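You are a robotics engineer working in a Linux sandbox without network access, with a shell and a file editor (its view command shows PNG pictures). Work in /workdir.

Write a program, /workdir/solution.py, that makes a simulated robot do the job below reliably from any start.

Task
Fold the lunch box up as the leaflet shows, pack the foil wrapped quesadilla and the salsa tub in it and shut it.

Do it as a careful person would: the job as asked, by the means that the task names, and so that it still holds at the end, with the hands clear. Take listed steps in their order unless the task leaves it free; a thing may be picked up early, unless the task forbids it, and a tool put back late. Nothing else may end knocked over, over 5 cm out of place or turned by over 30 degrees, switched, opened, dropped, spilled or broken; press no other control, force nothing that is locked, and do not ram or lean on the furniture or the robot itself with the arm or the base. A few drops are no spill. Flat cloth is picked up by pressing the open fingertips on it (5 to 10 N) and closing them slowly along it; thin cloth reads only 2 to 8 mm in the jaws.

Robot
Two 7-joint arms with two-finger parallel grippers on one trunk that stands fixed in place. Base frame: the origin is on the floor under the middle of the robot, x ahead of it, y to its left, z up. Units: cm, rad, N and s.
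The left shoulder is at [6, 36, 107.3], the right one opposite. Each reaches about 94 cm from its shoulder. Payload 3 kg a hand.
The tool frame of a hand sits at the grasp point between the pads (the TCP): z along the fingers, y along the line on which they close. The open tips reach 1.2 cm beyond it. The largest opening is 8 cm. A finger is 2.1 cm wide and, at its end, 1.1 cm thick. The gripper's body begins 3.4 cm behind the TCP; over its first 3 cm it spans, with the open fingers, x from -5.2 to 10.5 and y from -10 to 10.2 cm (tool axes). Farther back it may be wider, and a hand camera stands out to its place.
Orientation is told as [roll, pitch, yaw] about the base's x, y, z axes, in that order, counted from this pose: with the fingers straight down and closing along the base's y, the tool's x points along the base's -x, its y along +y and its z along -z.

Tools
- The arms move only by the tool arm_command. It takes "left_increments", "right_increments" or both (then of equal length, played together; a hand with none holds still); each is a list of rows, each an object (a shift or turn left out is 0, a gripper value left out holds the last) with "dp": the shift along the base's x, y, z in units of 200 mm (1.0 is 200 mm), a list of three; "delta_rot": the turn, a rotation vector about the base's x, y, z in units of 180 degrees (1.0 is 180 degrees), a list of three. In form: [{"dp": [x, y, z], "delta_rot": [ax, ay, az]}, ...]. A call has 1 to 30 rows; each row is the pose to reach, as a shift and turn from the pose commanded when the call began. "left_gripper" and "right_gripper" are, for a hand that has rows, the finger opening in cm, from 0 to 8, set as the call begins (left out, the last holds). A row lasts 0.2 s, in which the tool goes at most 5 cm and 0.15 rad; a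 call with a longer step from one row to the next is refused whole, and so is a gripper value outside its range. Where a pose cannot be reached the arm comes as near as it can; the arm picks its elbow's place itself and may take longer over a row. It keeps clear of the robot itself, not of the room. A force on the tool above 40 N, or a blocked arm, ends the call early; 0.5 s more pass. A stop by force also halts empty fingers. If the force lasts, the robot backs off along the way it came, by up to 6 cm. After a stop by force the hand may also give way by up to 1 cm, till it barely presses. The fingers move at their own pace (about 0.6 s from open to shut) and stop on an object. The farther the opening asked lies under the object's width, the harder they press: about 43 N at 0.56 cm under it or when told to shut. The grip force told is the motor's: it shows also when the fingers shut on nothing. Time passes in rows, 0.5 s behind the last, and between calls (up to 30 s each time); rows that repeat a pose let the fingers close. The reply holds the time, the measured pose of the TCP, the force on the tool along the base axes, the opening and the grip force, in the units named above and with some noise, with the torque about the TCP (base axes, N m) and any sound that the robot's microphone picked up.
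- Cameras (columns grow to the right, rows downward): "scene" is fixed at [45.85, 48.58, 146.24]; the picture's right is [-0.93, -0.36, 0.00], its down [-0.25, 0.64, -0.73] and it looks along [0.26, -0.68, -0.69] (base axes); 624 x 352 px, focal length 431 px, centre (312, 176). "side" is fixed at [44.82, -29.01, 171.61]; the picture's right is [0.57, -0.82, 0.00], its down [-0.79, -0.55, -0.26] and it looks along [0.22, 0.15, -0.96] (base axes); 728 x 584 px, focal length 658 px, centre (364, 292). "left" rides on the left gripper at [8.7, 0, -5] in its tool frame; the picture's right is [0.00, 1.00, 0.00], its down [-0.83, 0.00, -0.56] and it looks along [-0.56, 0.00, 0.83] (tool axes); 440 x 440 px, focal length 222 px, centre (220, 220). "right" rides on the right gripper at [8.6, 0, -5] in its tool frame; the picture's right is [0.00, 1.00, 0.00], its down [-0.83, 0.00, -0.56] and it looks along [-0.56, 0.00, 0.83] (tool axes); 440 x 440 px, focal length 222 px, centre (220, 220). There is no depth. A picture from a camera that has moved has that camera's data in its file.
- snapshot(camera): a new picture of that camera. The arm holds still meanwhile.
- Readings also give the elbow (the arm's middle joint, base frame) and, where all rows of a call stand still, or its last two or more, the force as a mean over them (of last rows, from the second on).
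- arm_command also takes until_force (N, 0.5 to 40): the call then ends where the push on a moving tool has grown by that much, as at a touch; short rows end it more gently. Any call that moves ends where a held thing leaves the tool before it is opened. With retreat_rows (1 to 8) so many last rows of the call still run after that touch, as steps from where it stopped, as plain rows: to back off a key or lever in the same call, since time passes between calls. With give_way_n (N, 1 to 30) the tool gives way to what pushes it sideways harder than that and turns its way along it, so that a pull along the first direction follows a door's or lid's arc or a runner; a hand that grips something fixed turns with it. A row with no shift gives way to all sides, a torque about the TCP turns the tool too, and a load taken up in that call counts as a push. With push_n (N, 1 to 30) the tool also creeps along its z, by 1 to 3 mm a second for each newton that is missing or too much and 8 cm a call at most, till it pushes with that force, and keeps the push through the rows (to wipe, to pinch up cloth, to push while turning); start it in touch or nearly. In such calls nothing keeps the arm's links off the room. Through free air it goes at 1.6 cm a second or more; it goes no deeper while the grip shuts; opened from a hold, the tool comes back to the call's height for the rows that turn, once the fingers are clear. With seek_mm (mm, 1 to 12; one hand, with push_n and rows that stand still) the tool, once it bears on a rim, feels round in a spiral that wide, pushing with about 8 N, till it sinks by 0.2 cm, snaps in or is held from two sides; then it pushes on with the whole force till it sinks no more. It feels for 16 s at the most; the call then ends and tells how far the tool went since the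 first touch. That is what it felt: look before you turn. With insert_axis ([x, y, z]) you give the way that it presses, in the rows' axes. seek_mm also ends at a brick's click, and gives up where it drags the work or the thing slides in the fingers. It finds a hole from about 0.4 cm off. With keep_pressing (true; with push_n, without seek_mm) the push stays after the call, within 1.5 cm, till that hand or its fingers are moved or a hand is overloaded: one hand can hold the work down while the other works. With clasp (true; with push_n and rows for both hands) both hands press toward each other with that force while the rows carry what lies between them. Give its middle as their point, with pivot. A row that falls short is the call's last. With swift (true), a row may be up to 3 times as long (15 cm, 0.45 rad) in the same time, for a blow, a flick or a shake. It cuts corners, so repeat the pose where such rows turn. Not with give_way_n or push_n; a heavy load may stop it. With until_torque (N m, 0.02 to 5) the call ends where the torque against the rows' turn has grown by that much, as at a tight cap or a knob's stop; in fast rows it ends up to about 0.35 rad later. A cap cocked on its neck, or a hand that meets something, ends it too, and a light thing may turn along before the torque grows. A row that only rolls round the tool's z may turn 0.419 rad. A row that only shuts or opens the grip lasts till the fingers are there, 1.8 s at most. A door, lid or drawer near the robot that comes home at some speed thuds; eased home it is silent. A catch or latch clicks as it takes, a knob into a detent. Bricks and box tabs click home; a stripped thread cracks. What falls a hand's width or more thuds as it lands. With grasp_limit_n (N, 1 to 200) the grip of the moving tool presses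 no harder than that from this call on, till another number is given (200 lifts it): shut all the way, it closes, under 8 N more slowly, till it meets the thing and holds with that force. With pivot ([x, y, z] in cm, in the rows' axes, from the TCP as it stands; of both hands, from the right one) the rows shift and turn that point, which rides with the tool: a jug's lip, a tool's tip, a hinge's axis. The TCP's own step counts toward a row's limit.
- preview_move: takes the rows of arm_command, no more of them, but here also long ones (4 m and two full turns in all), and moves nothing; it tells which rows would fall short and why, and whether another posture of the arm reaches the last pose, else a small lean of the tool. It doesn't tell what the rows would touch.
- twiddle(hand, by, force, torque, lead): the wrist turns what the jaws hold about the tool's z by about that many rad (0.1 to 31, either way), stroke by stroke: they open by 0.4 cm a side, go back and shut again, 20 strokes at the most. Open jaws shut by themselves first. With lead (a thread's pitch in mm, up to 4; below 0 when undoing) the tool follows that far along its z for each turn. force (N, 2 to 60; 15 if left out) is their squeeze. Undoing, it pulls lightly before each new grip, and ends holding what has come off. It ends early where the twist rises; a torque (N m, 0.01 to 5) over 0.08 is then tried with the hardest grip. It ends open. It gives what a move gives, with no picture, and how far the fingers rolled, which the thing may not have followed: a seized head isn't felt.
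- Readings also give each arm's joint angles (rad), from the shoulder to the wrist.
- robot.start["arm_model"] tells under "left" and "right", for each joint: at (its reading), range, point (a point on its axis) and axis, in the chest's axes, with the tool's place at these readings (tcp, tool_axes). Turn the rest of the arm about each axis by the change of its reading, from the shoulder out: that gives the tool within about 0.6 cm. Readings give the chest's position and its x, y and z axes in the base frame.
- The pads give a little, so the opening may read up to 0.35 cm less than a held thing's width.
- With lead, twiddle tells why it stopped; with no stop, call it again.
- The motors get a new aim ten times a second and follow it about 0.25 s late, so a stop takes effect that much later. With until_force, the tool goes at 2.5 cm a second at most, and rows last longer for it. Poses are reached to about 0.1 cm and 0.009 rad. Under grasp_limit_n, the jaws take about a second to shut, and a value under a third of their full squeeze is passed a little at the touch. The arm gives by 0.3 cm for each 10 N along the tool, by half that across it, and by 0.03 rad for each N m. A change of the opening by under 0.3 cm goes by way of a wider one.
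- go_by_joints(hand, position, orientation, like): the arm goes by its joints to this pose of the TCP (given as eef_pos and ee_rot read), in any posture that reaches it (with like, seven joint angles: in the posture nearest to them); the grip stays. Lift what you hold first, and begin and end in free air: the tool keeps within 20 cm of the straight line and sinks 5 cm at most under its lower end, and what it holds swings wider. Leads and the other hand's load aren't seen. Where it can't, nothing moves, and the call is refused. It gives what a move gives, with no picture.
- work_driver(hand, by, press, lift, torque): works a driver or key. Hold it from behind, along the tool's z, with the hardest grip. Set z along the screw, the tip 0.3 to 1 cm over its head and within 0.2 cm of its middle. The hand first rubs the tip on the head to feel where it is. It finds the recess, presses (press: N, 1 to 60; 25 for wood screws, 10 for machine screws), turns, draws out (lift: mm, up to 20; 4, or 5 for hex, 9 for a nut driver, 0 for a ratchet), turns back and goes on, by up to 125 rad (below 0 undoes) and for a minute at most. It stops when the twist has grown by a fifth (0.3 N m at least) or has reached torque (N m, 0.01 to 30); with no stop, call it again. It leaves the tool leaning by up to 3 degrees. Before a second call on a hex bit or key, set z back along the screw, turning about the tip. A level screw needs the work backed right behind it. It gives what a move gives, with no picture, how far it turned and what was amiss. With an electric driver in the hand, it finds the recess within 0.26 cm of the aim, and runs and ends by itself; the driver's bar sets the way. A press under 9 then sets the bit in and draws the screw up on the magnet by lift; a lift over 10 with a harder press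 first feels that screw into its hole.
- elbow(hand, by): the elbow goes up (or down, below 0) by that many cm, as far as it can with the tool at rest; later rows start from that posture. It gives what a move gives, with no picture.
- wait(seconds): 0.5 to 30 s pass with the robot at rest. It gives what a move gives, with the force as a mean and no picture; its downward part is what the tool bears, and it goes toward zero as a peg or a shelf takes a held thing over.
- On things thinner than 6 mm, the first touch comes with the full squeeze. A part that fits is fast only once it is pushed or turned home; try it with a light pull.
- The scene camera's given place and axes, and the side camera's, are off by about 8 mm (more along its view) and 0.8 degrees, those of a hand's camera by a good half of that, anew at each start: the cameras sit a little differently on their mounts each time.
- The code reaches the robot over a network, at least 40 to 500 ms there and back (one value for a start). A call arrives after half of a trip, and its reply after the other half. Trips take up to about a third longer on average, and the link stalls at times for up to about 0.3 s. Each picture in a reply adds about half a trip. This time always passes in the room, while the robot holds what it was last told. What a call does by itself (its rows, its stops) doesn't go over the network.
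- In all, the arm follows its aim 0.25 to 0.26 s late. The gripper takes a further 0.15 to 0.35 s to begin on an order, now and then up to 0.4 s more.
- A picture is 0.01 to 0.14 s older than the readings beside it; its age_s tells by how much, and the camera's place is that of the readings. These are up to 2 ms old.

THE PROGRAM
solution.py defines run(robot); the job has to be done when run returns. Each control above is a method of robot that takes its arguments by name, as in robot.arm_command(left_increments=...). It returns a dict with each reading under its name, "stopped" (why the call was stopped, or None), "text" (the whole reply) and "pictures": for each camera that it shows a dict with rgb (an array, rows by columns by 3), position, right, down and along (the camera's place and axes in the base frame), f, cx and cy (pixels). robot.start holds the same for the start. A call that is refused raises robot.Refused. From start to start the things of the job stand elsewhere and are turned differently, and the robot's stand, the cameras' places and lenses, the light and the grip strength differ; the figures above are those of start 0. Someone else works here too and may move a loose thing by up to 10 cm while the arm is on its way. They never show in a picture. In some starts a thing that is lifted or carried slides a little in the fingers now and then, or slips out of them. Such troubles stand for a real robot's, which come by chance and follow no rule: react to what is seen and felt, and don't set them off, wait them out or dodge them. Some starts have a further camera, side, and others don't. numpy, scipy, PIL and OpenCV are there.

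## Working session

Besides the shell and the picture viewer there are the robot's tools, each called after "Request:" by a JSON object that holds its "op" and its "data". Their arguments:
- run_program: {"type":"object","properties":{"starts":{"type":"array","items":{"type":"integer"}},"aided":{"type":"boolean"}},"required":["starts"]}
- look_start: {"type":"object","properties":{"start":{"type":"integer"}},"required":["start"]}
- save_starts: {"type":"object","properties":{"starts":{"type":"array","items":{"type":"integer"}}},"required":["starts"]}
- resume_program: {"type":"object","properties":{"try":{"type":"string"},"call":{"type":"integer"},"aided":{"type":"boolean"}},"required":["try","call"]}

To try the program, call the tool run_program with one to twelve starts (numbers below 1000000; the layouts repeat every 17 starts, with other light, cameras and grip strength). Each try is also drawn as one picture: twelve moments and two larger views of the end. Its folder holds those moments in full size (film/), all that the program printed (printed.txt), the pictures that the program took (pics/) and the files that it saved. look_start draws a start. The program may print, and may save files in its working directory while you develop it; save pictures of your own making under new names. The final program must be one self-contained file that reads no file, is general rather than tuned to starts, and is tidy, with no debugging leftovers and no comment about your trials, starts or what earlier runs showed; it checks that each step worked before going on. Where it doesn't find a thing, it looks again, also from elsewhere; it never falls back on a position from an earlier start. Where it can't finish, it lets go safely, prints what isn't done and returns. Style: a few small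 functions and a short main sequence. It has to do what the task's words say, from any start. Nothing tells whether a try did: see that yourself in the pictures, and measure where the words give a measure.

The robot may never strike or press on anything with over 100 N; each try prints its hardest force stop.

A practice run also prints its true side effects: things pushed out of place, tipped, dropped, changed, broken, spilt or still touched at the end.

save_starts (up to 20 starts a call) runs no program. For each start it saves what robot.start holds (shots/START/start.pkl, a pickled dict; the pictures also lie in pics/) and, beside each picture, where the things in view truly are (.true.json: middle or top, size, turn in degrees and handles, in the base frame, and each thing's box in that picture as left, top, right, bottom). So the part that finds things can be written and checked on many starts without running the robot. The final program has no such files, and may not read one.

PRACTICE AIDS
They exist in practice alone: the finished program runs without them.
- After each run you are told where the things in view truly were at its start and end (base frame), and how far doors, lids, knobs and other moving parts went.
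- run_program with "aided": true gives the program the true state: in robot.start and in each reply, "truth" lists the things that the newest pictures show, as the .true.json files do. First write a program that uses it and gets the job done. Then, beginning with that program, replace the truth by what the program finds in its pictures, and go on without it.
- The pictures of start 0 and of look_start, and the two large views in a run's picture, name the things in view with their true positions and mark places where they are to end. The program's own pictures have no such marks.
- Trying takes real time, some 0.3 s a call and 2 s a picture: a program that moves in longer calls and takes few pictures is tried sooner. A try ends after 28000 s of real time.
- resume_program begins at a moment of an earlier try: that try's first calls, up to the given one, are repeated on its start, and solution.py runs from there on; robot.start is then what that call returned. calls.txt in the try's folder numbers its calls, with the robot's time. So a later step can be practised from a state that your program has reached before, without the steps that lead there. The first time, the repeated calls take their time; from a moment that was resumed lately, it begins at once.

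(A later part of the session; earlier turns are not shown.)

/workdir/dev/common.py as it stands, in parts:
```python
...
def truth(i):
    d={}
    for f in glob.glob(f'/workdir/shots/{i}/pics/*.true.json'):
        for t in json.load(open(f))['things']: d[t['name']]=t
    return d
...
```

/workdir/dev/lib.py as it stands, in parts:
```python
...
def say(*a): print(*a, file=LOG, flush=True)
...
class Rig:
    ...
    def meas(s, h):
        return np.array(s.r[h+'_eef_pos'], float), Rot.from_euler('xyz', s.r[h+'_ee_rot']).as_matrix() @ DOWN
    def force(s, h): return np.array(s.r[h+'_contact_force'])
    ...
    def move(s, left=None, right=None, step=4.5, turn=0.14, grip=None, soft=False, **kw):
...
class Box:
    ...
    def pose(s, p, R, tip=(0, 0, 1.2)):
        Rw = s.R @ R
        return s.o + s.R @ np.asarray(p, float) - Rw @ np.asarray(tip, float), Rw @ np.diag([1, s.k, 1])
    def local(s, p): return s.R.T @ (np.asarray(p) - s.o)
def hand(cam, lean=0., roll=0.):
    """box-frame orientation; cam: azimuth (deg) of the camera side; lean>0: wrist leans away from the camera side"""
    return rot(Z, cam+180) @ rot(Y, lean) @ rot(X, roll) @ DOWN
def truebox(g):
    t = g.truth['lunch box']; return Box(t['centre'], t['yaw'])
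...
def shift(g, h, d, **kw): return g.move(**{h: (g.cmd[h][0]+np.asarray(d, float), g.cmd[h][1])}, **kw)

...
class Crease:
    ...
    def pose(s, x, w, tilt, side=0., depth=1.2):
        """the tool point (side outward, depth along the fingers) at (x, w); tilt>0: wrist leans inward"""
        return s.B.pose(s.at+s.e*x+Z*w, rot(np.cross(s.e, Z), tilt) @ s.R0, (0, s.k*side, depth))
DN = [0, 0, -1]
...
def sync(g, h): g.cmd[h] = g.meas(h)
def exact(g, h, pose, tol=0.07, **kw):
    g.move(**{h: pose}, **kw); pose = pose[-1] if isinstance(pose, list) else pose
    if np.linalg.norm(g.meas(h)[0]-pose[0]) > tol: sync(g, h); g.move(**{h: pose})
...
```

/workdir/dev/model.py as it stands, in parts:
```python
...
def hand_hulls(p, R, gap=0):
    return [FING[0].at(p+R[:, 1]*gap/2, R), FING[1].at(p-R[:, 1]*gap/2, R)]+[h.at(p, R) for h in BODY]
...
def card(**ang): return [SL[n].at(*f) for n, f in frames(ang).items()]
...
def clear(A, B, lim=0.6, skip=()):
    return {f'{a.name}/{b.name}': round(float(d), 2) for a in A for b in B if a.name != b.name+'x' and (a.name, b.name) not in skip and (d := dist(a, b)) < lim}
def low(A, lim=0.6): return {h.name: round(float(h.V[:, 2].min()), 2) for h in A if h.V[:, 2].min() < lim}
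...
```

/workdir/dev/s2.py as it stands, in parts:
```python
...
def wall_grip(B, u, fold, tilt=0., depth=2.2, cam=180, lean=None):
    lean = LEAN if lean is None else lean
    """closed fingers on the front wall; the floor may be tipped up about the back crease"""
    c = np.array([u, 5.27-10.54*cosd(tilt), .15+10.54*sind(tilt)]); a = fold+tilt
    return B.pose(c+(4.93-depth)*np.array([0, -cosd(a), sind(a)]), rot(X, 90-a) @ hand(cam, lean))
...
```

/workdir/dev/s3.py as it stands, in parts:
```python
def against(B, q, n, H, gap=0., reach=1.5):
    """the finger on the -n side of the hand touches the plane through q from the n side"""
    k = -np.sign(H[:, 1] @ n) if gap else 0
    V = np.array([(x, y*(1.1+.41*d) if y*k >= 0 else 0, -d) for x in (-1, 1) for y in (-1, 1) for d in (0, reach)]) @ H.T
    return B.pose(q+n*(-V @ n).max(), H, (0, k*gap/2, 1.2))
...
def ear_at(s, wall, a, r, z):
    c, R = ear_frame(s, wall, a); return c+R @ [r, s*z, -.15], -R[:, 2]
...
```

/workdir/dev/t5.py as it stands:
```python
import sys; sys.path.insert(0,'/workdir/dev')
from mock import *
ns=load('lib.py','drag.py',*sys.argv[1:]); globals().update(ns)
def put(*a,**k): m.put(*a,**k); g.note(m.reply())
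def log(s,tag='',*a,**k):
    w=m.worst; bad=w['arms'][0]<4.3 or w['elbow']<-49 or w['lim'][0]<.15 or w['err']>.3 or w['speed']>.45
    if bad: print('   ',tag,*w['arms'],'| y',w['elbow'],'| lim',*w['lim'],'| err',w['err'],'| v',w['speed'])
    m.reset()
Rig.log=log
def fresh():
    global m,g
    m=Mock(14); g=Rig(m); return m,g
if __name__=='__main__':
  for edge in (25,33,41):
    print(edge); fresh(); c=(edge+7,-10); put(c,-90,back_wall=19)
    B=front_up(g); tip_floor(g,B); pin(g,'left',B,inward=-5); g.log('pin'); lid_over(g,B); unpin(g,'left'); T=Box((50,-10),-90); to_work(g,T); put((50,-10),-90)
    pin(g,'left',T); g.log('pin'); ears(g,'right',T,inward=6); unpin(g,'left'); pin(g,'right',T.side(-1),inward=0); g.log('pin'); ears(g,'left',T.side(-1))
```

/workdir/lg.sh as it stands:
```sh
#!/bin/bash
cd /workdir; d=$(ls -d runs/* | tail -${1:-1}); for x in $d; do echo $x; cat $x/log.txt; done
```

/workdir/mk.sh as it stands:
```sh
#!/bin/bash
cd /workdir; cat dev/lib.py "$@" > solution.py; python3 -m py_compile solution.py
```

```bash
cd /workdir; cat > dev/e19.py <<'EOF'
def snd(g, tag):
    s = [l for l in g.r['text'].split('\n') if not l.startswith(('left', 'right', 'time_s', 'chest', 'stops so'))]
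    t = g.truth; B = truebox(g)
    say(tag, B.local(g.meas('right')[0]), B.R.T @ g.force('right'), 'L', g.force('left')[2], 'g', g.r['right_finger_gap'], 'gf', g.r['right_grasp_force'], [t['lunch box '+n]['now'] for n in ('right outer wall', 'right wall top', 'right inner wall', 'front wall', 'back wall')], ' '.join(s)[:200])
def run(robot):
    g = Rig(robot)
    try:
        B = truebox(g)
        g.move(right=[g.cmd['right']]*2, grip=1.4); sync(g, 'right'); sync(g, 'left')
        g.move(left=[g.cmd['left']]*3, grip=5.8, push_n=3, insert_axis=DN); snd(g, 'closer')
        for top in (90.5, 89, 86):
            g.move(right=[g.cmd['right']]*2, grip=1.4); sync(g, 'right')
            shift(g, 'right', Z*1); exact(g, 'right', truebox(g).pose((8, -1, 1.15), hand(270, 0, 0)), step=.3)
            for i in range(8):
                if g.truth['lunch box front wall']['now'] < top: break
                shift(g, 'left', Z*.1, step=.1); snd(g, 'clamp up')
            g.move(right=[g.cmd['right']]*3, grip=.85); snd(g, 'pinch')
            g.move(right=[g.cmd['right']]*12, push_n=28); snd(g, 'push')
        g.move(right=[g.cmd['right']]*3, grip=3); snd(g, 'open')
    except Halt: say([l for l in g.r['text'].split('\n') if 'lean' in l])
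EOF
./mk.sh dev/drag.py dev/s2.py dev/s3.py dev/s4.py dev/s5.py dev/e19.py
```

```text
(no output)
```

Request:
{"op": "resume_program", "data": {"try": "064_start14", "call": 137, "aided": true}}

```text
start 14: the program ran to its end; ended at 301 s after 30 calls; force stops 0; side effects: lunch right roll is still touched; picture: runs/073_start14/film.png
truly, at the start (base frame, cm): lunch box middle [46.8, -7.0, 74.1], turned -74.0 degrees; foil wrapped quesadilla middle [40.9, -37.6, 74.8], turned -6.0 degrees; lunch box inside top [47.2, -6.9, 74.3], turned -74.0 degrees; salsa tub middle [51.3, -33.1, 75.0], turned -116.0 degrees; lunch box left wall top middle [43.0, 6.3, 74.1], turned to 0.0 degrees (shut 90.0, open 0.0); lunch box left outer wall middle [43.8, 3.5, 74.1], turned to -0.0 degrees (shut 90.0, open 0.0); lunch box left inner wall middle [42.2, 9.0, 74.1], turned to 0.0 degrees (shut 90.0, open 0.0); lunch box left front ear middle [36.6, 0.8, 74.1], turned to -0.0 degrees (shut 90.0, open 0.0); lunch box right inner wall middle [51.4, -22.9, 74.1], turned to 0.0 degrees (shut 90.0, open 0.0); lunch box left back ear middle [51.3, 5.0, 74.1], turned to 0.0 degrees (shut 90.0, open 0.0); lunch box right wall top middle [50.7, -20.2, 74.1], turned to 0.0 degrees (shut 90.0, open 0.0); lunch box right front ear middle [42.3, -19.0, 74.1], turned to -0.0 degrees (shut 90.0, open 0.0); lunch box front wall middle [39.4, -9.1, 74.1], turned to 0.0 degrees (shut 90.0, open 0.0); green lid middle [41.8, 21.2, 75.2], turned 90.0 degrees; lunch box right outer wall middle [49.9, -17.4, 74.1], turned to -0.0 degrees (shut 90.0, open 0.0); lunch box back wall middle [54.3, -4.8, 74.1], turned to -0.0 degrees (shut 90.0, open 0.0)
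truly, at the end (base frame, cm): lunch box middle [49.2, -10.8, 74.1], turned -90.0 degrees; foil wrapped quesadilla middle [40.9, -37.6, 74.8], turned -6.0 degrees; lunch box inside top [49.6, -10.8, 74.3], turned -90.0 degrees; salsa tub middle [52.0, -32.6, 75.0], turned -124.0 degrees; lunch box right outer wall middle [49.2, -19.1, 76.7], turned to 89.4 degrees (shut 90.0, open 0.0); lunch box right inner wall middle [49.2, -18.4, 76.8], turned to 90.2 degrees (shut 90.0, open 0.0); lunch box right front ear middle [46.1, -18.8, 76.7], turned to 89.4 degrees (shut 90.0, open 0.0); lunch box left back ear middle [52.6, -1.5, 76.6], turned to 54.4 degrees (shut 90.0, open 0.0); lunch box right wall top middle [49.2, -18.8, 79.3], turned to 89.0 degrees (shut 90.0, open 0.0); lunch box right back ear middle [52.2, -18.8, 76.6], turned to 89.4 degrees (shut 90.0, open 0.0); lunch box left lid wing middle [54.8, -1.8, 84.4], turned to 0.9 degrees (shut 90.0, open 0.0); lunch box left outer wall middle [49.2, 0.1, 74.2], turned to 0.3 degrees (shut 90.0, open 0.0); lunch box left front ear middle [46.0, -2.1, 76.7], turned to 73.3 degrees (shut 90.0, open 0.0); lunch box front wall middle [43.8, -10.8, 76.7], turned to 87.1 degrees (shut 90.0, open 0.0); lunch box back wall middle [54.5, -10.8, 76.7], turned to 88.0 degrees (shut 90.0, open 0.0); lunch box lid middle [54.8, -10.8, 84.3], turned to -0.2 degrees (shut 90.0, open 0.0)
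truly, parts that move: lunch box left wall top turns from 90 (shut) to 0 (open) degrees: 0 at the start, 0 to 0 on the way, 0 at the end; lunch box left outer wall turns from 90 (shut) to 0 (open) degrees: -0 at the start, -0 to 3.5 on the way, 0.3 at the end; lunch box left inner wall turns from 90 (shut) to 0 (open) degrees: 0 at the start, 0 to 0 on the way, 0 at the end; lunch box left front ear turns from 90 (shut) to 0 (open) degrees: -0 at the start, -0 to 77.5 on the way, 73.3 at the end; lunch box right inner wall turns from 90 (shut) to 0 (open) degrees: 0 at the start, 0 to 112.4 on the way, 90.2 at the end; lunch box left back ear turns from 90 (shut) to 0 (open) degrees: 0 at the start, 0 to 54.5 on the way, 54.4 at the end; lunch box right wall top turns from 90 (shut) to 0 (open) degrees: 0 at the start, 0 to 90.9 on the way, 89 at the end; lunch box right front ear turns from 90 (shut) to 0 (open) degrees: -0 at the start, -0 to 89.6 on the way, 89.4 at the end
```

```bash
cd /workdir; ./lg.sh
```

```text
runs/073_start14
closer [ 7.83 -0.82  3.15] [-1.7 -0.2 -1.3] L 4.9 g 1.39 gf 0.8 [89.5, 67.8, 106.2, 91.7, 90.0] 
clamp up [ 7.81 -0.79  2.33] [-0.3  0.3  0. ] L 0.7 g 1.38 gf 1.1 [89.6, 66.0, 107.9, 87.4, 88.5] 
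pinch [ 7.99 -0.94  2.33] [-0.69  0.31  0.1 ] L 0.8 g 0.94 gf 4.2 [90.1, 67.5, 112.4, 87.4, 88.2] 
push [ 7.98 -0.86  1.83] [ 3.5  -5.66 29.  ] L -0.2 g 0.94 gf 5.6 [90.0, 90.9, 89.7, 87.0, 88.1] heard: click, click
pinch [ 7.99 -0.94  1.95] [0.1 1.2 8.2] L 1.3 g 0.93 gf 3.9 [89.8, 90.6, 90.0, 87.2, 88.0] 
push [ 7.98 -0.91  1.86] [ 2.4 -3.  28.9] L -0.1 g 0.93 gf 4.1 [89.9, 90.6, 90.0, 87.2, 88.0] 
clamp up [ 8.1  -0.95  1.95] [-1.3 -1.1 10.9] L 1.0 g 1.44 gf 0.1 [89.4, 89.4, 89.8, 87.1, 88.0] 
clamp up [ 8.1  -0.95  1.96] [-1.2 -0.7  9.9] L -0.6 g 1.44 gf 0.0 [89.4, 89.4, 89.8, 87.1, 88.0] 
clamp up [ 8.1  -0.95  1.96] [-0.9  0.1 10.8] L 0.2 g 1.44 gf 0.1 [89.4, 89.4, 89.8, 87.1, 88.0] 
clamp up [ 8.1  -0.95  1.96] [-1.3  0.5 10.3] L 0.0 g 1.44 gf 0.0 [89.4, 89.4, 89.8, 87.1, 88.0] 
clamp up [ 8.1  -0.94  1.96] [-1.2 -0.6  9.5] L 0.6 g 1.44 gf 0.0 [89.4, 89.4, 89.8, 87.1, 88.0] 
clamp up [ 8.1  -0.94  1.95] [-0.3 -1.  11.4] L 0.4 g 1.44 gf 0.0 [89.4, 89.4, 89.8, 87.1, 88.0] 
clamp up [ 8.1  -0.94  1.96] [-0.6 -0.2 10.2] L 0.1 g 1.44 gf 0.0 [89.4, 89.4, 89.8, 87.1, 88.0] 
clamp up [ 8.1  -0.94  1.96] [-0.8 -0.9  9.8] L -0.3 g 1.44 gf 0.0 [89.4, 89.4, 89.8, 87.1, 88.0] 
pinch [ 8.01 -0.94  1.95] [-1.1  0.1 10.2] L -0.1 g 0.95 gf 3.9 [89.5, 89.8, 90.8, 87.1, 88.0] 
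push [ 8.03 -0.93  1.85] [ 0.1 -2.9 28.6] L -0.3 g 0.95 gf 3.9 [89.5, 89.9, 90.6, 87.1, 88.0] 
open [ 8.03 -0.95  2.  ] [ 0.7 -0.5  1.6] L -0.3 g 3.04 gf 0.0 [89.4, 89.0, 90.2, 87.1, 88.0] 
```

```bash
cd /workdir
cat dev/t13.py; cat dev/mock.py | head -120; tail -3 runs/073_start14/calls.txt
```

```text
import sys; sys.path.insert(0,'/workdir/dev')
from t5 import *
import model as md
B=Box((0,0),0,0)
for (u,v,z),bw in (((8,11,5.9),60),((8,8.9,5.9),67),((8,6.2,5.9),85),((7.5,5.45,4.9),90),((7.5,5.45,4.15),90)):
    p,R=clamp(B,u,v,z); A=md.hand_hulls(p,R,6.2)
    print(u,v,z,md.low(A,1.2),md.clear(A,md.card(BW=bw,FW=90,RFE=77,RBE=73),.6))
M=B.side(-1)
for a in (80,90):
  p,R=wall_grip(M,-3.6,a,lean=-5); print(md.clear(md.hand_hulls(p,R,.3),md.card(BW=65,FW=a,RFE=77,RBE=73,ROW=50,RWT=3,RIW=3),1.))
for a in (80,108):
  p,R=against(B,*flap_face(B,a),H0); print(md.clear(md.hand_hulls(p,R,0),md.card(BW=65,FW=68,ROW=a),1.5))
m,g=fresh(); put((50,-10),-90); B=truebox(g); M=B.side(-1)
joints_to(g,'left',grip_at(B,82),-7); p,R=back_pose(B,70,2.5); joints_to(g,'right',(p+B.R@[2,-1,6],R),2); m.reset(); m.start={**m.start,**m.reply()}; run(m)
"""kinematic stand-in for the robot: postures, joint limits, elbow, arm-arm distance"""
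import pickle, numpy as np
from scipy.spatial.transform import Rotation as Rot
DOWN = np.diag([-1., 1., -1.])
def rv(a, t):
    K = np.array([[0, -a[2], a[1]], [a[2], 0, -a[0]], [-a[1], a[0], 0]]); return np.eye(3)+np.sin(t)*K+(1-np.cos(t))*K @ K
class Mock:
    class Refused(Exception): pass
    def __init__(s, st=14):
        S = pickle.load(open(f'/workdir/shots/{st}/start.pkl', 'rb')); s.S = S; s.M = S['arm_model']; s.CH = np.array(S['chest position'])
        s.q = {h: np.array(S[h+'_joint angles']) for h in ('left', 'right')}; s.gap = dict(left=8, right=8)
        s.A = {h: (np.array(m['axis'])/np.linalg.norm(m['axis'], axis=1)[:, None], np.array(m['point'])) for h, m in s.M.items() if h in s.q}
        s.cmd = {h: s.fk(h, s.q[h])[:2] for h in s.q}; s.t = 0; s.truth = []; s.reset(); s.start = {**S, **s.reply()}; s.hook = None
    def reset(s): s.worst = dict(arms=(99,), elbow=99, lim=(9,), err=0, speed=0)
    def fk(s, h, q):
        m = s.M[h]; R = np.eye(3); t = np.zeros(3); a = []; p = []
        for ax, pt, d in zip(*s.A[h], q-m['at']):
            a.append(R @ ax); p.append(R @ pt+t); r = rv(ax, d); t = t+R @ (pt-r @ pt); R = R @ r
        P = R @ m['tcp']+t; a = np.array(a); p = np.array(p)
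        return P+s.CH, Rot.from_matrix(R @ np.array(m['tool_axes']).T).as_matrix(), np.c_[np.cross(a, P-p), a*20].T, a, p+s.CH
    def solve(s, h, q, P, R, like=None, n=5):
        rg = np.array(s.M[h]['range']); q = q.copy()
        for i in range(n):
            p, r, J = s.fk(h, q)[:3]; e = np.r_[P-p, 20*Rot.from_matrix(R @ r.T).as_rotvec()]
            if like is None and np.abs(e).max() < .02: break
            for k in range(2):
                Ji = J.T @ np.linalg.inv(J @ J.T+np.eye(6)*.05); d = Ji @ e
                if like is not None and i < n-10: d += (np.eye(7)-Ji @ J) @ (like-q)*.3
                d *= min(1, .25/max(1e-9, np.abs(d).max())); bad = (q+d < rg[:, 0]) | (q+d > rg[:, 1])
                if not bad.any(): break
                J = J*~bad
            q = np.clip(q+d, rg[:, 0], rg[:, 1])
        return q, np.linalg.norm(e)
    def balls(s, h, q):
        P, R, _, a, p = s.fk(h, q); E, W = p[3], p[4]; f = a[4]*np.sign(a[4] @ (W-E)); a6 = a[5]; z = R[:, 2]; out = []
        def cap(n, u, v, r): out.extend((n, c, r) for c in np.linspace(u, v, int(np.linalg.norm(u-v)/2.5)+2))
        cap('elbow', E-6*a[3], E+6*a[3], 6); cap('fore', W-34*f, W-21*f, 6); cap('fork', W-20*f+6*a6, W+8*a6, 4.8); cap('l6', W-2*a6, W+5*a6, 5.2)
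        cap('l7', P-25*z, P-13*z, 5); cap('hand', P-7*z-8*R[:, 1], P-7*z+8*R[:, 1], 4); cap('cam', P-7*z+9*R[:, 0], P-8*z, 1.8)
        return [o[0] for o in out], np.array([o[1] for o in out]), np.array([o[2] for o in out])
    def apart(s, q=None):
        q = q or s.q; (n, c, r), (m, d, t) = [s.balls(h, q[h]) for h in ('left', 'right')]
        D = np.linalg.norm(c[:, None]-d, axis=2)-r[:, None]-t
        H = np.isin(n, ('hand', 'cam'))[:, None] & np.isin(m, ('hand', 'cam')); D = D+H*30
        i, j = np.unravel_index(D.argmin(), D.shape); return round(D[i, j], 1), n[i], m[j]
    def check(s):
        w = s.worst; w['arms'] = min(w['arms'], s.apart()); n, c, r = s.balls('right', s.q['right']); w['elbow'] = min(w['elbow'], round((c[:, 1]-r).min(), 1))
        for h, q in s.q.items():
            rg = np.array(s.M[h]['range']); d = np.minimum(q-rg[:, 0], rg[:, 1]-q); w['lim'] = min(w['lim'], (round(d.min(), 2), h[0], int(d.argmin())+1))
        if s.hook: s.hook(s)
    def reply(s):
        r = dict(stopped=None, text='', time_s=s.t, truth=s.truth, pictures={})
        for h, q in s.q.items():
            p, R = s.cmd[h]
            r.update({h+'_eef_pos': p, h+'_ee_rot': Rot.from_matrix(R @ DOWN).as_euler('xyz'), h+'_contact_force': np.zeros(3), h+'_finger_gap': s.gap[h], h+'_joint angles': q, h+'_grasp_force': 0, h+'_elbow': s.fk(h, q)[4][3], h+'_wrist_torque': np.zeros(3)})
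        return r
    def arm_command(s, **a):
        hs = [h for h in s.q if h+'_increments' in a]; c0 = dict(s.cmd)
        for h in hs: s.gap[h] = a.get(h+'_gripper', s.gap[h])
        for i in range(len(a[hs[0]+'_increments'])):
            for h in hs:
                row = a[h+'_increments'][i]; s.cmd[h] = (c0[h][0]+20*np.array(row.get('dp', [0]*3)), Rot.from_rotvec(np.pi*np.array(row.get('delta_rot', [0]*3))).as_matrix() @ c0[h][1])
                q, e = s.solve(h, s.q[h], *s.cmd[h], n=8); s.worst['speed'] = max(s.worst['speed'], round(np.abs(q-s.q[h]).max(), 2)); s.q[h] = q; s.worst['err'] = max(s.worst['err'], round(e, 1))
            s.t += .2; s.check()
        s.t += .6; return s.reply()
    def go_by_joints(s, hand, position, orientation, like):
        s.cmd[hand] = (np.array(position), Rot.from_euler('xyz', orientation).as_matrix() @ DOWN); q0 = s.q[hand]
        q, e = s.solve(hand, np.array(like), *s.cmd[hand], like=np.array(like), n=80); s.worst['err'] = max(s.worst['err'], round(e, 1)); keep = s.cmd[hand]
        for f in np.linspace(0, 1, 9)[1:]: s.q[hand] = q0+(q-q0)*f; s.cmd[hand] = s.fk(hand, s.q[hand])[:2]; s.check()
        s.cmd[hand] = keep; s.t += 2; return s.reply()
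    def preview_move(s, **a): return s.reply()
    def put(s, c, yaw, **ang):
        s.truth = [dict(name='lunch box', centre=list(c), yaw=yaw, tilt=0)]+[dict(name='lunch box '+k.replace('_', ' '), now=v) for k, v in ang.items()]
def load(*files):
    ns = {}; exec('\n'.join(open('/workdir/dev/'+f).read() for f in files).replace("open('log.txt', 'w')", "open('/tmp/log.txt', 'w')"), ns); return ns
165 295.5 s arm_command
166 298.5 s arm_command
167 301.0 s arm_command
```

```bash
cd /workdir; cat dev/t5.py | head -30; cat > dev/t14.py <<'EOF'
import sys; sys.path.insert(0,'/workdir/dev')
from t5 import *
import model as md
from scipy.optimize import minimize
B=Box((0,0),0,0)
LOCK=dict(LOW=90,LWT=90,LIW=90,LFE=90,LBE=90)
for u,lean,depth in ((-5.2,-27,2.2),(-4.5,-27,1.5),(-4.8,-22,1.6),(-5.2,-18,1.7),(-5.2,-12,1.9),(-4.5,-30,1.2)):
    p,R=wall_grip(B,u,87,depth=depth,lean=lean); A=md.hand_hulls(p,R,.3)
    print(u,lean,depth,md.clear(A,md.card(FW=87,BW=88,**LOCK),1.,skip=[('f+','FW'),('f-','FW')]))
EOF
python3 dev/t14.py
```

```text
import sys; sys.path.insert(0,'/workdir/dev')
from mock import *
ns=load('lib.py','drag.py',*sys.argv[1:]); globals().update(ns)
def put(*a,**k): m.put(*a,**k); g.note(m.reply())
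def log(s,tag='',*a,**k):
    w=m.worst; bad=w['arms'][0]<4.3 or w['elbow']<-49 or w['lim'][0]<.15 or w['err']>.3 or w['speed']>.45
    if bad: print('   ',tag,*w['arms'],'| y',w['elbow'],'| lim',*w['lim'],'| err',w['err'],'| v',w['speed'])
    m.reset()
Rig.log=log
def fresh():
    global m,g
    m=Mock(14); g=Rig(m); return m,g
if __name__=='__main__':
  for edge in (25,33,41):
    print(edge); fresh(); c=(edge+7,-10); put(c,-90,back_wall=19)
    B=front_up(g); tip_floor(g,B); pin(g,'left',B,inward=-5); g.log('pin'); lid_over(g,B); unpin(g,'left'); T=Box((50,-10),-90); to_work(g,T); put((50,-10),-90)
    pin(g,'left',T); g.log('pin'); ears(g,'right',T,inward=6); unpin(g,'left'); pin(g,'right',T.side(-1),inward=0); g.log('pin'); ears(g,'left',T.side(-1))Traceback (most recent call last):
  File "/workdir/dev/t14.py", line 8, in <module>
    p,R=wall_grip(B,u,87,depth=depth,lean=lean); A=md.hand_hulls(p,R,.3)
        ^^^^^^^^^
NameError: name 'wall_grip' is not defined
```

```bash
cd /workdir; python3 dev/t14.py s2.py s3.py s4.py s5.py
```

```text
-5.2 -27 2.2 {'f+/LOW': 0.5, 'f+/LWT': 0.0, 'f+/LIW': -0.02, 'f+/LFE': 0.28, 'f-/LOW': 0.5, 'f-/LWT': 0.6, 'f-/LIW': 0.62, 'f-/LFE': 0.3, 'body/LID': 0.9, 'body/LOW': 0.91, 'body/LWT': 0.77, 'body/LFE': 0.94, 'body/LLW': 0.81}
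-4.5 -27 1.5 {'f+/LWT': 0.74, 'f+/LIW': 0.73, 'f+/LFE': 0.98, 'f-/LWT': 0.73, 'f-/LIW': 0.73, 'f-/LFE': 0.98, 'body/LID': 0.93, 'body/LLW': 0.88}
-4.8 -22 1.6 {'f+/LWT': 0.7, 'f+/LIW': 0.68, 'f+/LFE': 0.93, 'f-/LWT': 0.7, 'f-/LIW': 0.67, 'f-/LFE': 0.91, 'body/LID': 0.94, 'body/LLW': 0.9}
-5.2 -18 1.7 {'f+/LWT': 0.56, 'f+/LIW': 0.49, 'f+/LFE': 0.76, 'f-/LWT': 0.66, 'f-/LIW': 0.62, 'f-/LFE': 0.76, 'body/LID': 0.95, 'body/LLW': 0.92}
-5.2 -12 1.9 {'f+/LWT': 0.77, 'f+/LIW': 0.7, 'f+/LFE': 0.97, 'f-/LWT': 0.77, 'f-/LIW': 0.69, 'f-/LFE': 0.97, 'body/LID': 0.95, 'body/LLW': 0.93}
-4.5 -30 1.2 {'f+/LWT': 0.7, 'f+/LIW': 0.72, 'f+/LFE': 0.98, 'f-/LWT': 0.68, 'f-/LIW': 0.74, 'f-/LFE': 0.99, 'body/LID': 0.95, 'body/LLW': 0.88}
```

```bash
cd /workdir; cat > dev/t14.py <<'EOF'
import sys; sys.path.insert(0,'/workdir/dev')
from t5 import *
import model as md
B=Box((0,0),0,0)
LOCK=dict(LOW=90,LWT=90,LIW=90,LFE=90,LBE=90)
HOLD={a:md.hand_hulls(*wall_grip(B,-4.4,a,depth=1.9,lean=-25),.3) for a in (82,87)}
for H in HOLD.values():
    for h in H: h.name='H'+h.name
def obst(bw,e):
    fw=87 if bw>85 else 82
    C=md.card(FW=fw,BW=bw,RBE=max(e,0),RFE=80,**(LOCK if bw>85 else {}))
    return [c for c in C if bw>85 or c.name[0]!='L' or c.name=='LID']+HOLD[fw]
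def ev(e,G,az,lean,roll,r,z,bws=(62,75,88),lim=1.5):
    out={}
    for bw in bws:
        H=hand(az,lean,roll); p,R=against(B,*ear_at(1,bw,e,r,z),H,G,2); A=md.hand_hulls(p,R,G)
        d=md.clear(A,obst(bw,e),lim,skip=[('f+','RBE'),('f-','RBE')])
        if e>150: d={k:v for k,v in d.items() if k not in ('f+/BW','f-/BW')}
        d.update({k+'/tab':round(v-.3,2) for k,v in md.low(A,lim+.3).items()})
        for k,v in d.items():
            if v<out.get(k,(9,))[0]: out[k]=(v,bw)
    return sorted(out.items(),key=lambda x:x[1])[:4]
if __name__=='__main__':
  import itertools
  for e,G,r,z,AZ,LE,RO in ((0,7,4.1,2.4,(10,0,-10),(-30,-38,-45),(0,8)),(30,7,3.8,2.4,(-15,-30,-45),(-25,-35),(0,10)),(60,7,3.6,2.5,(-45,-60,-75),(-20,-30),(0,10,18)),(90,7,3.6,2.6,(-70,-85),(-20,-30),(10,18,25)),
     (50,0,3.6,2.6,(-60,-75,-90),(-20,-30),(10,20)),(90,0,3.6,2.8,(-75,-90),(-15,-25),(10,20)),(130,0,3.6,2.8,(-70,-80,-90),(-20,-28),(15,25)),(168,0,3.6,3,(-70,-80,-90),(-25,-32),(15,22,28))):
    res=[(ev(e,G,a,l,ro,r,z),a,l,ro) for a,l,ro in itertools.product(AZ,LE,RO)]
    res.sort(key=lambda x:-(x[0][0][1][0] if x[0] else 9))
    for x in res[:3]: print(e,G,x[1:],x[0])
EOF
time python3 dev/t14.py s2.py s3.py s4.py s5.py
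```

```text
0 7 (-10, -30, 0) [('f+/tab', (0.11, 62)), ('f-/tab', (0.11, 62)), ('bbox/RLW', (0.19, 62)), ('cam/tab', (0.46, 62))]
0 7 (0, -30, 0) [('bbox/RLW', (-0.01, 62)), ('f+/tab', (0.11, 62)), ('f-/tab', (0.11, 62)), ('cam/tab', (0.46, 62))]
0 7 (10, -30, 0) [('bbox/RLW', (-0.23, 62)), ('f+/tab', (0.13, 62)), ('f-/tab', (0.13, 62)), ('cam/tab', (0.48, 62))]
30 7 (-30, -35, 0) [('cam/tab', (0.6, 62)), ('bbox/RLW', (0.71, 75)), ('f+/ROW', (0.86, 62)), ('f+/RWT', (1.16, 62))]
30 7 (-45, -35, 0) [('cam/tab', (0.59, 62)), ('f+/ROW', (0.85, 62)), ('f+/RWT', (1.14, 62)), ('f+/RIW', (1.14, 62))]
30 7 (-45, -25, 0) [('bbox/RLW', (0.53, 62)), ('f+/ROW', (1.03, 62)), ('body/RLW', (1.17, 88)), ('f+/RWT', (1.24, 75))]
60 7 (-75, -20, 0) [('bbox/RLW', (1.31, 75))]
60 7 (-75, -30, 0) [('body/RFE', (1.06, 88)), ('f+/ROW', (1.42, 88)), ('f-/RIW', (1.43, 88)), ('f+/RWT', (1.46, 88))]
60 7 (-60, -30, 10) [('f-/tab', (0.71, 88)), ('bbox/RLW', (1.16, 75)), ('f-/RIW', (1.3, 88)), ('body/RFE', (1.32, 88))]
90 7 (-85, -20, 10) [('bbox/RLW', (0.68, 88)), ('f+/RFE', (0.72, 88)), ('f-/RIW', (0.91, 88)), ('f-/tab', (0.91, 88))]
90 7 (-85, -30, 10) [('f+/RFE', (0.45, 88)), ('f-/RIW', (0.86, 88)), ('f-/tab', (0.86, 88)), ('body/RFE', (1.03, 88))]
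90 7 (-70, -30, 10) [('f+/RFE', (0.28, 88)), ('bbox/RLW', (0.67, 88)), ('f-/RIW', (0.86, 88)), ('f-/tab', (0.86, 88))]
50 0 (-90, -20, 20) [('bbox/RLW', (0.84, 75)), ('body/RLW', (1.22, 88)), ('f-/RWT', (1.29, 88)), ('f-/ROW', (1.34, 88))]
50 0 (-90, -30, 20) [('bbox/RLW', (0.79, 88)), ('f-/ROW', (1.18, 88)), ('f-/RWT', (1.19, 88)), ('cam/RIW', (1.3, 62))]
50 0 (-75, -30, 20) [('bbox/RLW', (0.29, 88)), ('f-/RWT', (1.13, 88)), ('cam/RIW', (1.18, 88)), ('f-/ROW', (1.21, 88))]
90 0 (-90, -25, 10) [('f+/RFE', (0.72, 88)), ('bbox/RLW', (0.93, 88)), ('f-/RFE', (0.96, 88)), ('cam/RFE', (1.4, 62))]
90 0 (-90, -25, 20) [('f+/RFE', (0.72, 88)), ('bbox/RLW', (0.89, 88)), ('f-/RFE', (0.94, 88))]
90 0 (-75, -25, 10) [('bbox/RLW', (0.49, 88)), ('f+/RFE', (0.6, 88)), ('f-/RFE', (1.19, 88)), ('body/RFE', (1.43, 88))]
130 0 (-80, -28, 15) [('cam/FW', (0.81, 62)), ('bbox/RLW', (0.91, 88)), ('cam/RFE', (0.92, 62)), ('body/Hbbox', (0.96, 88))]
130 0 (-90, -28, 25) [('bbox/RLW', (0.74, 88)), ('f-/RFE', (0.79, 88)), ('cam/FW', (0.83, 62)), ('cam/RFE', (0.94, 62))]
130 0 (-90, -28, 15) [('body/Hbbox', (0.59, 88)), ('f-/RFE', (0.74, 88)), ('cam/FW', (1.02, 62)), ('body/RFE', (1.02, 88))]
168 0 (-80, -32, 28) [('bbox/RLW', (-0.19, 88)), ('cam/RFE', (-0.14, 62)), ('bbox/LID', (-0.14, 88)), ('cam/FW', (0.05, 62))]
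168 0 (-70, -32, 15) [('bbox/LID', (-0.36, 88)), ('bbox/RLW', (-0.23, 88)), ('cam/RFE', (0.17, 62)), ('body/RLW', (0.2, 88))]
168 0 (-70, -32, 28) [('bbox/RLW', (-0.49, 88)), ('bbox/LID', (-0.39, 88)), ('body/RLW', (0.14, 88)), ('f-/LID', (0.73, 88))]
real	0m3.963s
user	0m4.093s
sys	0m0.076s
```

```bash
cd /workdir; python3 - <<'EOF'
s=open('dev/t14.py').read()
s=s.replace("def obst(","""def padon(B, q, n, H, gap):
    k = np.sign(H[:, 1] @ n); V = np.array([(x, -k*y*(1.1+.41*d), -d) for x in (-1, 1) for y in ((0,) if gap else (-1, 1)) for d in (0, 1.5)]) @ H.T
    return B.pose(q+n*(-V @ n).max(), H, (0, k*gap/2, 1.2))
def obst(""").replace("against(B,*ear_at(1,bw,e,r,z),H,G,2)","padon(B,*ear_at(1,bw,e,r,z),H,G)")
s=s[:s.index("if __name__")]+"""if __name__=='__main__':
  import itertools
  for e,G,r,z,AZ,LE,RO in ((0,7,4.1,2.8,(10,0,-10),(-22,-30,-36),(0,6)),(30,7,3.8,2.6,(-15,-30,-45),(-20,-30),(0,8)),(60,7,3.6,2.6,(-45,-60,-75),(-20,-30),(0,8,15)),(90,7,3.6,2.8,(-70,-85),(-15,-22,-30),(5,12)),(105,7,3.6,2.8,(-75,-90),(-15,-22,-30),(5,12)),
     (168,0,3.3,3.2,(-85,-95,-105),(-28,-34,-40),(15,22,28)),(168,5,3.3,3.2,(-80,-90,-100),(-28,-34,-40),(15,22,28))):
    res=[(ev(e,G,a,l,ro,r,z,(62,75,88) if e<160 else (88,)),a,l,ro) for a,l,ro in itertools.product(AZ,LE,RO)]
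    res.sort(key=lambda x:-(x[0][0][1][0] if x[0] else 9))
    for x in res[:3]: print(e,G,x[1:],x[0])
"""
open('dev/t14.py','w').write(s)
EOF
python3 dev/t14.py s2.py s3.py s4.py s5.py
```

```text
0 7 (10, -30, 0) [('f+/RIW', (1.05, 62)), ('f+/RWT', (1.11, 62)), ('body/RLW', (1.29, 62)), ('f+/ROW', (1.35, 62))]
0 7 (0, -30, 0) [('f+/ROW', (1.01, 62)), ('f+/RWT', (1.11, 62)), ('f+/RIW', (1.36, 62)), ('f+/tab', (1.36, 62))]
0 7 (0, -22, 0) [('body/RLW', (0.91, 62)), ('f+/RWT', (1.22, 62)), ('f+/ROW', (1.28, 62)), ('f+/RIW', (1.49, 62))]
30 7 (-15, -30, 8) [('f+/RFE', (0.4, 62)), ('f+/FW', (1.39, 88)), ('f-/ROW', (1.48, 88))]
30 7 (-45, -20, 0) [('f+/RFE', (0.4, 88)), ('bbox/RLW', (0.59, 88)), ('bbox/LID', (0.93, 88)), ('f+/FW', (0.94, 88))]
30 7 (-15, -20, 8) [('f+/RFE', (0.26, 62)), ('body/RLW', (0.58, 88)), ('f+/FW', (1.27, 88)), ('bbox/RLW', (1.43, 88))]
60 7 (-75, -30, 15) [('body/RFE', (1.34, 88))]
60 7 (-60, -30, 15) [('f+/FW', (1.05, 88))]
60 7 (-60, -30, 8) [('f+/FW', (0.82, 88)), ('body/RFE', (1.06, 88)), ('body/FW', (1.31, 88)), ('body/Hbbox', (1.44, 88))]
90 7 (-85, -15, 12) [('body/Hbbox', (0.03, 88)), ('bbox/RLW', (0.21, 88)), ('bbox/LID', (0.25, 88)), ('f-/RFE', (1.07, 88))]
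90 7 (-70, -30, 12) [('body/Hbbox', (-0.03, 88)), ('f-/RFE', (0.8, 88)), ('body/RFE', (1.13, 88)), ('f+/FW', (1.37, 88))]
90 7 (-70, -22, 12) [('body/Hbbox', (-0.12, 88)), ('f-/RFE', (0.92, 88)), ('bbox/RLW', (0.93, 88)), ('bbox/LID', (0.96, 88))]
105 7 (-90, -15, 12) [('bbox/LID', (0.13, 88)), ('bbox/RLW', (0.32, 88)), ('body/Hbody', (0.36, 88)), ('body/Hbbox', (0.65, 88))]
105 7 (-90, -22, 12) [('body/Hbbox', (-0.59, 88)), ('body/Hbody', (0.21, 88)), ('bbox/RLW', (0.78, 88)), ('bbox/LID', (0.81, 88))]
105 7 (-90, -15, 5) [('body/Hbody', (-0.93, 88)), ('bbox/LID', (0.1, 88)), ('body/Hbbox', (0.58, 88)), ('body/Hl7', (0.84, 88))]
168 0 (-105, -34, 28) [('body/RFE', (0.56, 88)), ('bbox/LID', (0.68, 88)), ('bbox/RLW', (0.69, 88)), ('cam/FW', (0.73, 88))]
168 0 (-105, -34, 22) [('body/Hbbox', (0.37, 88)), ('body/RFE', (0.71, 88)), ('bbox/LID', (0.73, 88)), ('bbox/RLW', (0.74, 88))]
168 0 (-85, -40, 22) [('cam/tab', (0.31, 88)), ('bbox/RLW', (0.33, 88)), ('cam/FW', (0.47, 88)), ('cam/RFE', (0.58, 88))]
168 5 (-100, -28, 28) [('bbox/LID', (-0.04, 88)), ('bbox/RLW', (0.05, 88)), ('cam/FW', (0.65, 88)), ('body/Hbody', (0.68, 88))]
168 5 (-80, -34, 15) [('bbox/RLW', (-0.13, 88)), ('bbox/LID', (-0.11, 88)), ('body/RLW', (0.78, 88)), ('cam/ROW', (0.93, 88))]
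168 5 (-90, -28, 22) [('bbox/LID', (-0.13, 88)), ('body/Hbbox', (-0.04, 88)), ('bbox/RLW', (0.41, 88)), ('body/Hbody', (0.49, 88))]
```

```bash
cd /workdir; python3 - <<'EOF'
s=open('dev/t14.py').read()
s=s[:s.index("if __name__")]+"""if __name__=='__main__':
  import itertools
  for e,G,r,z,AZ,LE,RO in ((-18,4.5,4.2,2.8,(10,0,-10),(-28,-33),(4,9,14)),(0,4.5,4.1,2.8,(10,0,-10),(-28,-33),(4,9,14)),(30,4.5,3.8,2.7,(-20,-30,-40),(-25,-30),(5,10,15)),(60,4.5,3.6,2.7,(-45,-60,-75),(-25,-30),(8,15)),(100,4.5,3.6,2.8,(-75,-85,-95),(-20,-28),(10,15,20)),
     (30,0,3.6,2.8,(-75,-90,-100),(-25,-32),(15,22,28)),(130,0,3.4,3,(-90,-100),(-28,-34),(22,28)),(168,0,3.3,3.2,(-95,-100,-105),(-30,-34),(22,28))):
    res=[(ev(e,G,a,l,ro,r,z,(62,75,88) if e<160 else (62,88,)),a,l,ro) for a,l,ro in itertools.product(AZ,LE,RO)]
    res.sort(key=lambda x:-(x[0][0][1][0] if x[0] else 9))
    for x in res[:3]: print(e,G,x[1:],x[0])
"""
open('dev/t14.py','w').write(s)
EOF
python3 dev/t14.py s2.py s3.py s4.py s5.py
```

```text
-18 4.5 (10, -33, 9) [('bbox/RLW', (-0.29, 88)), ('f-/tab', (0.7, 62)), ('cam/tab', (0.7, 62)), ('f+/RWT', (1.03, 62))]
-18 4.5 (10, -33, 4) [('bbox/RLW', (-0.39, 88)), ('cam/tab', (0.63, 62)), ('f-/tab', (0.72, 62)), ('f+/RWT', (0.81, 62))]
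-18 4.5 (10, -33, 14) [('bbox/RLW', (-0.53, 75)), ('f-/tab', (0.67, 62)), ('cam/tab', (0.74, 62)), ('f+/RWT', (1.21, 62))]
0 4.5 (0, -33, 4) [('bbox/RLW', (-0.03, 88)), ('f+/ROW', (1.18, 62)), ('f+/RWT', (1.18, 62)), ('cam/tab', (1.2, 62))]
0 4.5 (10, -33, 4) [('bbox/RLW', (-0.04, 88)), ('f+/RWT', (1.16, 62)), ('f+/RIW', (1.2, 62)), ('cam/tab', (1.2, 62))]
0 4.5 (0, -28, 4) [('bbox/RLW', (-0.09, 88)), ('f+/RWT', (1.27, 62)), ('f+/ROW', (1.35, 62)), ('f-/tab', (1.36, 62))]
30 4.5 (-20, -30, 10) [('f+/RFE', (0.31, 88)), ('bbox/RLW', (0.64, 88)), ('f-/ROW', (1.48, 88))]
30 4.5 (-20, -25, 10) [('f+/RFE', (0.2, 88)), ('bbox/RLW', (0.38, 88)), ('body/RLW', (1.25, 88)), ('f-/ROW', (1.47, 88))]
30 4.5 (-30, -30, 15) [('bbox/RLW', (0.11, 88)), ('f+/RFE', (0.3, 88)), ('f-/ROW', (1.42, 88)), ('f-/RWT', (1.47, 88))]
60 4.5 (-75, -30, 8) [('body/RFE', (1.19, 88)), ('bbox/RLW', (1.27, 88)), ('body/Hbbox', (1.29, 88)), ('f+/RFE', (1.5, 88))]
60 4.5 (-75, -30, 15) [('bbox/RLW', (0.99, 88)), ('f+/RFE', (1.37, 88)), ('body/RFE', (1.41, 88))]
60 4.5 (-60, -25, 8) [('bbox/RLW', (0.92, 88)), ('f+/RFE', (0.97, 88)), ('bbox/LID', (1.32, 88)), ('body/RFE', (1.45, 88))]
100 4.5 (-75, -28, 20) [('f-/RFE', (0.89, 88)), ('bbox/RLW', (1.33, 88)), ('body/RFE', (1.41, 88)), ('bbox/LID', (1.43, 88))]
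100 4.5 (-95, -20, 20) [('bbox/RLW', (0.67, 88)), ('bbox/LID', (0.68, 88)), ('f-/RFE', (0.82, 88)), ('body/Hbbox', (0.9, 88))]
100 4.5 (-95, -20, 15) [('bbox/LID', (0.59, 88)), ('bbox/RLW', (0.6, 88)), ('body/Hbbox', (0.71, 88)), ('f-/RFE', (0.93, 88))]
30 0 (-75, -25, 28) [('body/RLW', (0.85, 88)), ('body/tab', (0.94, 62)), ('bbox/RLW', (1.06, 75)), ('f-/ROW', (1.21, 75))]
30 0 (-90, -32, 22) [('cam/RIW', (0.78, 62)), ('cam/tab', (0.78, 62)), ('body/RLW', (0.87, 88)), ('cam/RWT', (0.98, 62))]
30 0 (-75, -25, 22) [('bbox/RLW', (0.7, 75)), ('body/RLW', (0.7, 88)), ('f+/ROW', (1.3, 62)), ('f-/ROW', (1.3, 62))]
130 0 (-90, -28, 22) [('bbox/RLW', (0.73, 88)), ('cam/FW', (0.79, 62)), ('cam/RFE', (0.91, 62)), ('f-/RFE', (1.01, 88))]
130 0 (-90, -28, 28) [('bbox/RLW', (0.59, 88)), ('cam/FW', (0.63, 62)), ('cam/RFE', (0.76, 62)), ('f+/RFE', (1.0, 88))]
130 0 (-100, -28, 22) [('cam/RFE', (0.59, 62)), ('cam/FW', (0.64, 62)), ('f-/RFE', (0.64, 88)), ('body/Hbbox', (0.82, 88))]
168 0 (-100, -34, 28) [('stalk/FW', (-0.31, 62)), ('cam/FW', (-0.27, 62)), ('cam/RFE', (-0.06, 62)), ('bbox/RLW', (0.4, 88))]
168 0 (-105, -34, 28) [('stalk/FW', (-0.32, 62)), ('cam/FW', (-0.23, 62)), ('body/RFE', (0.56, 88)), ('cam/RFE', (0.67, 62))]
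168 0 (-95, -34, 22) [('cam/FW', (-0.42, 62)), ('cam/RFE', (-0.27, 62)), ('stalk/FW', (-0.23, 62)), ('bbox/RLW', (0.23, 88))]
```

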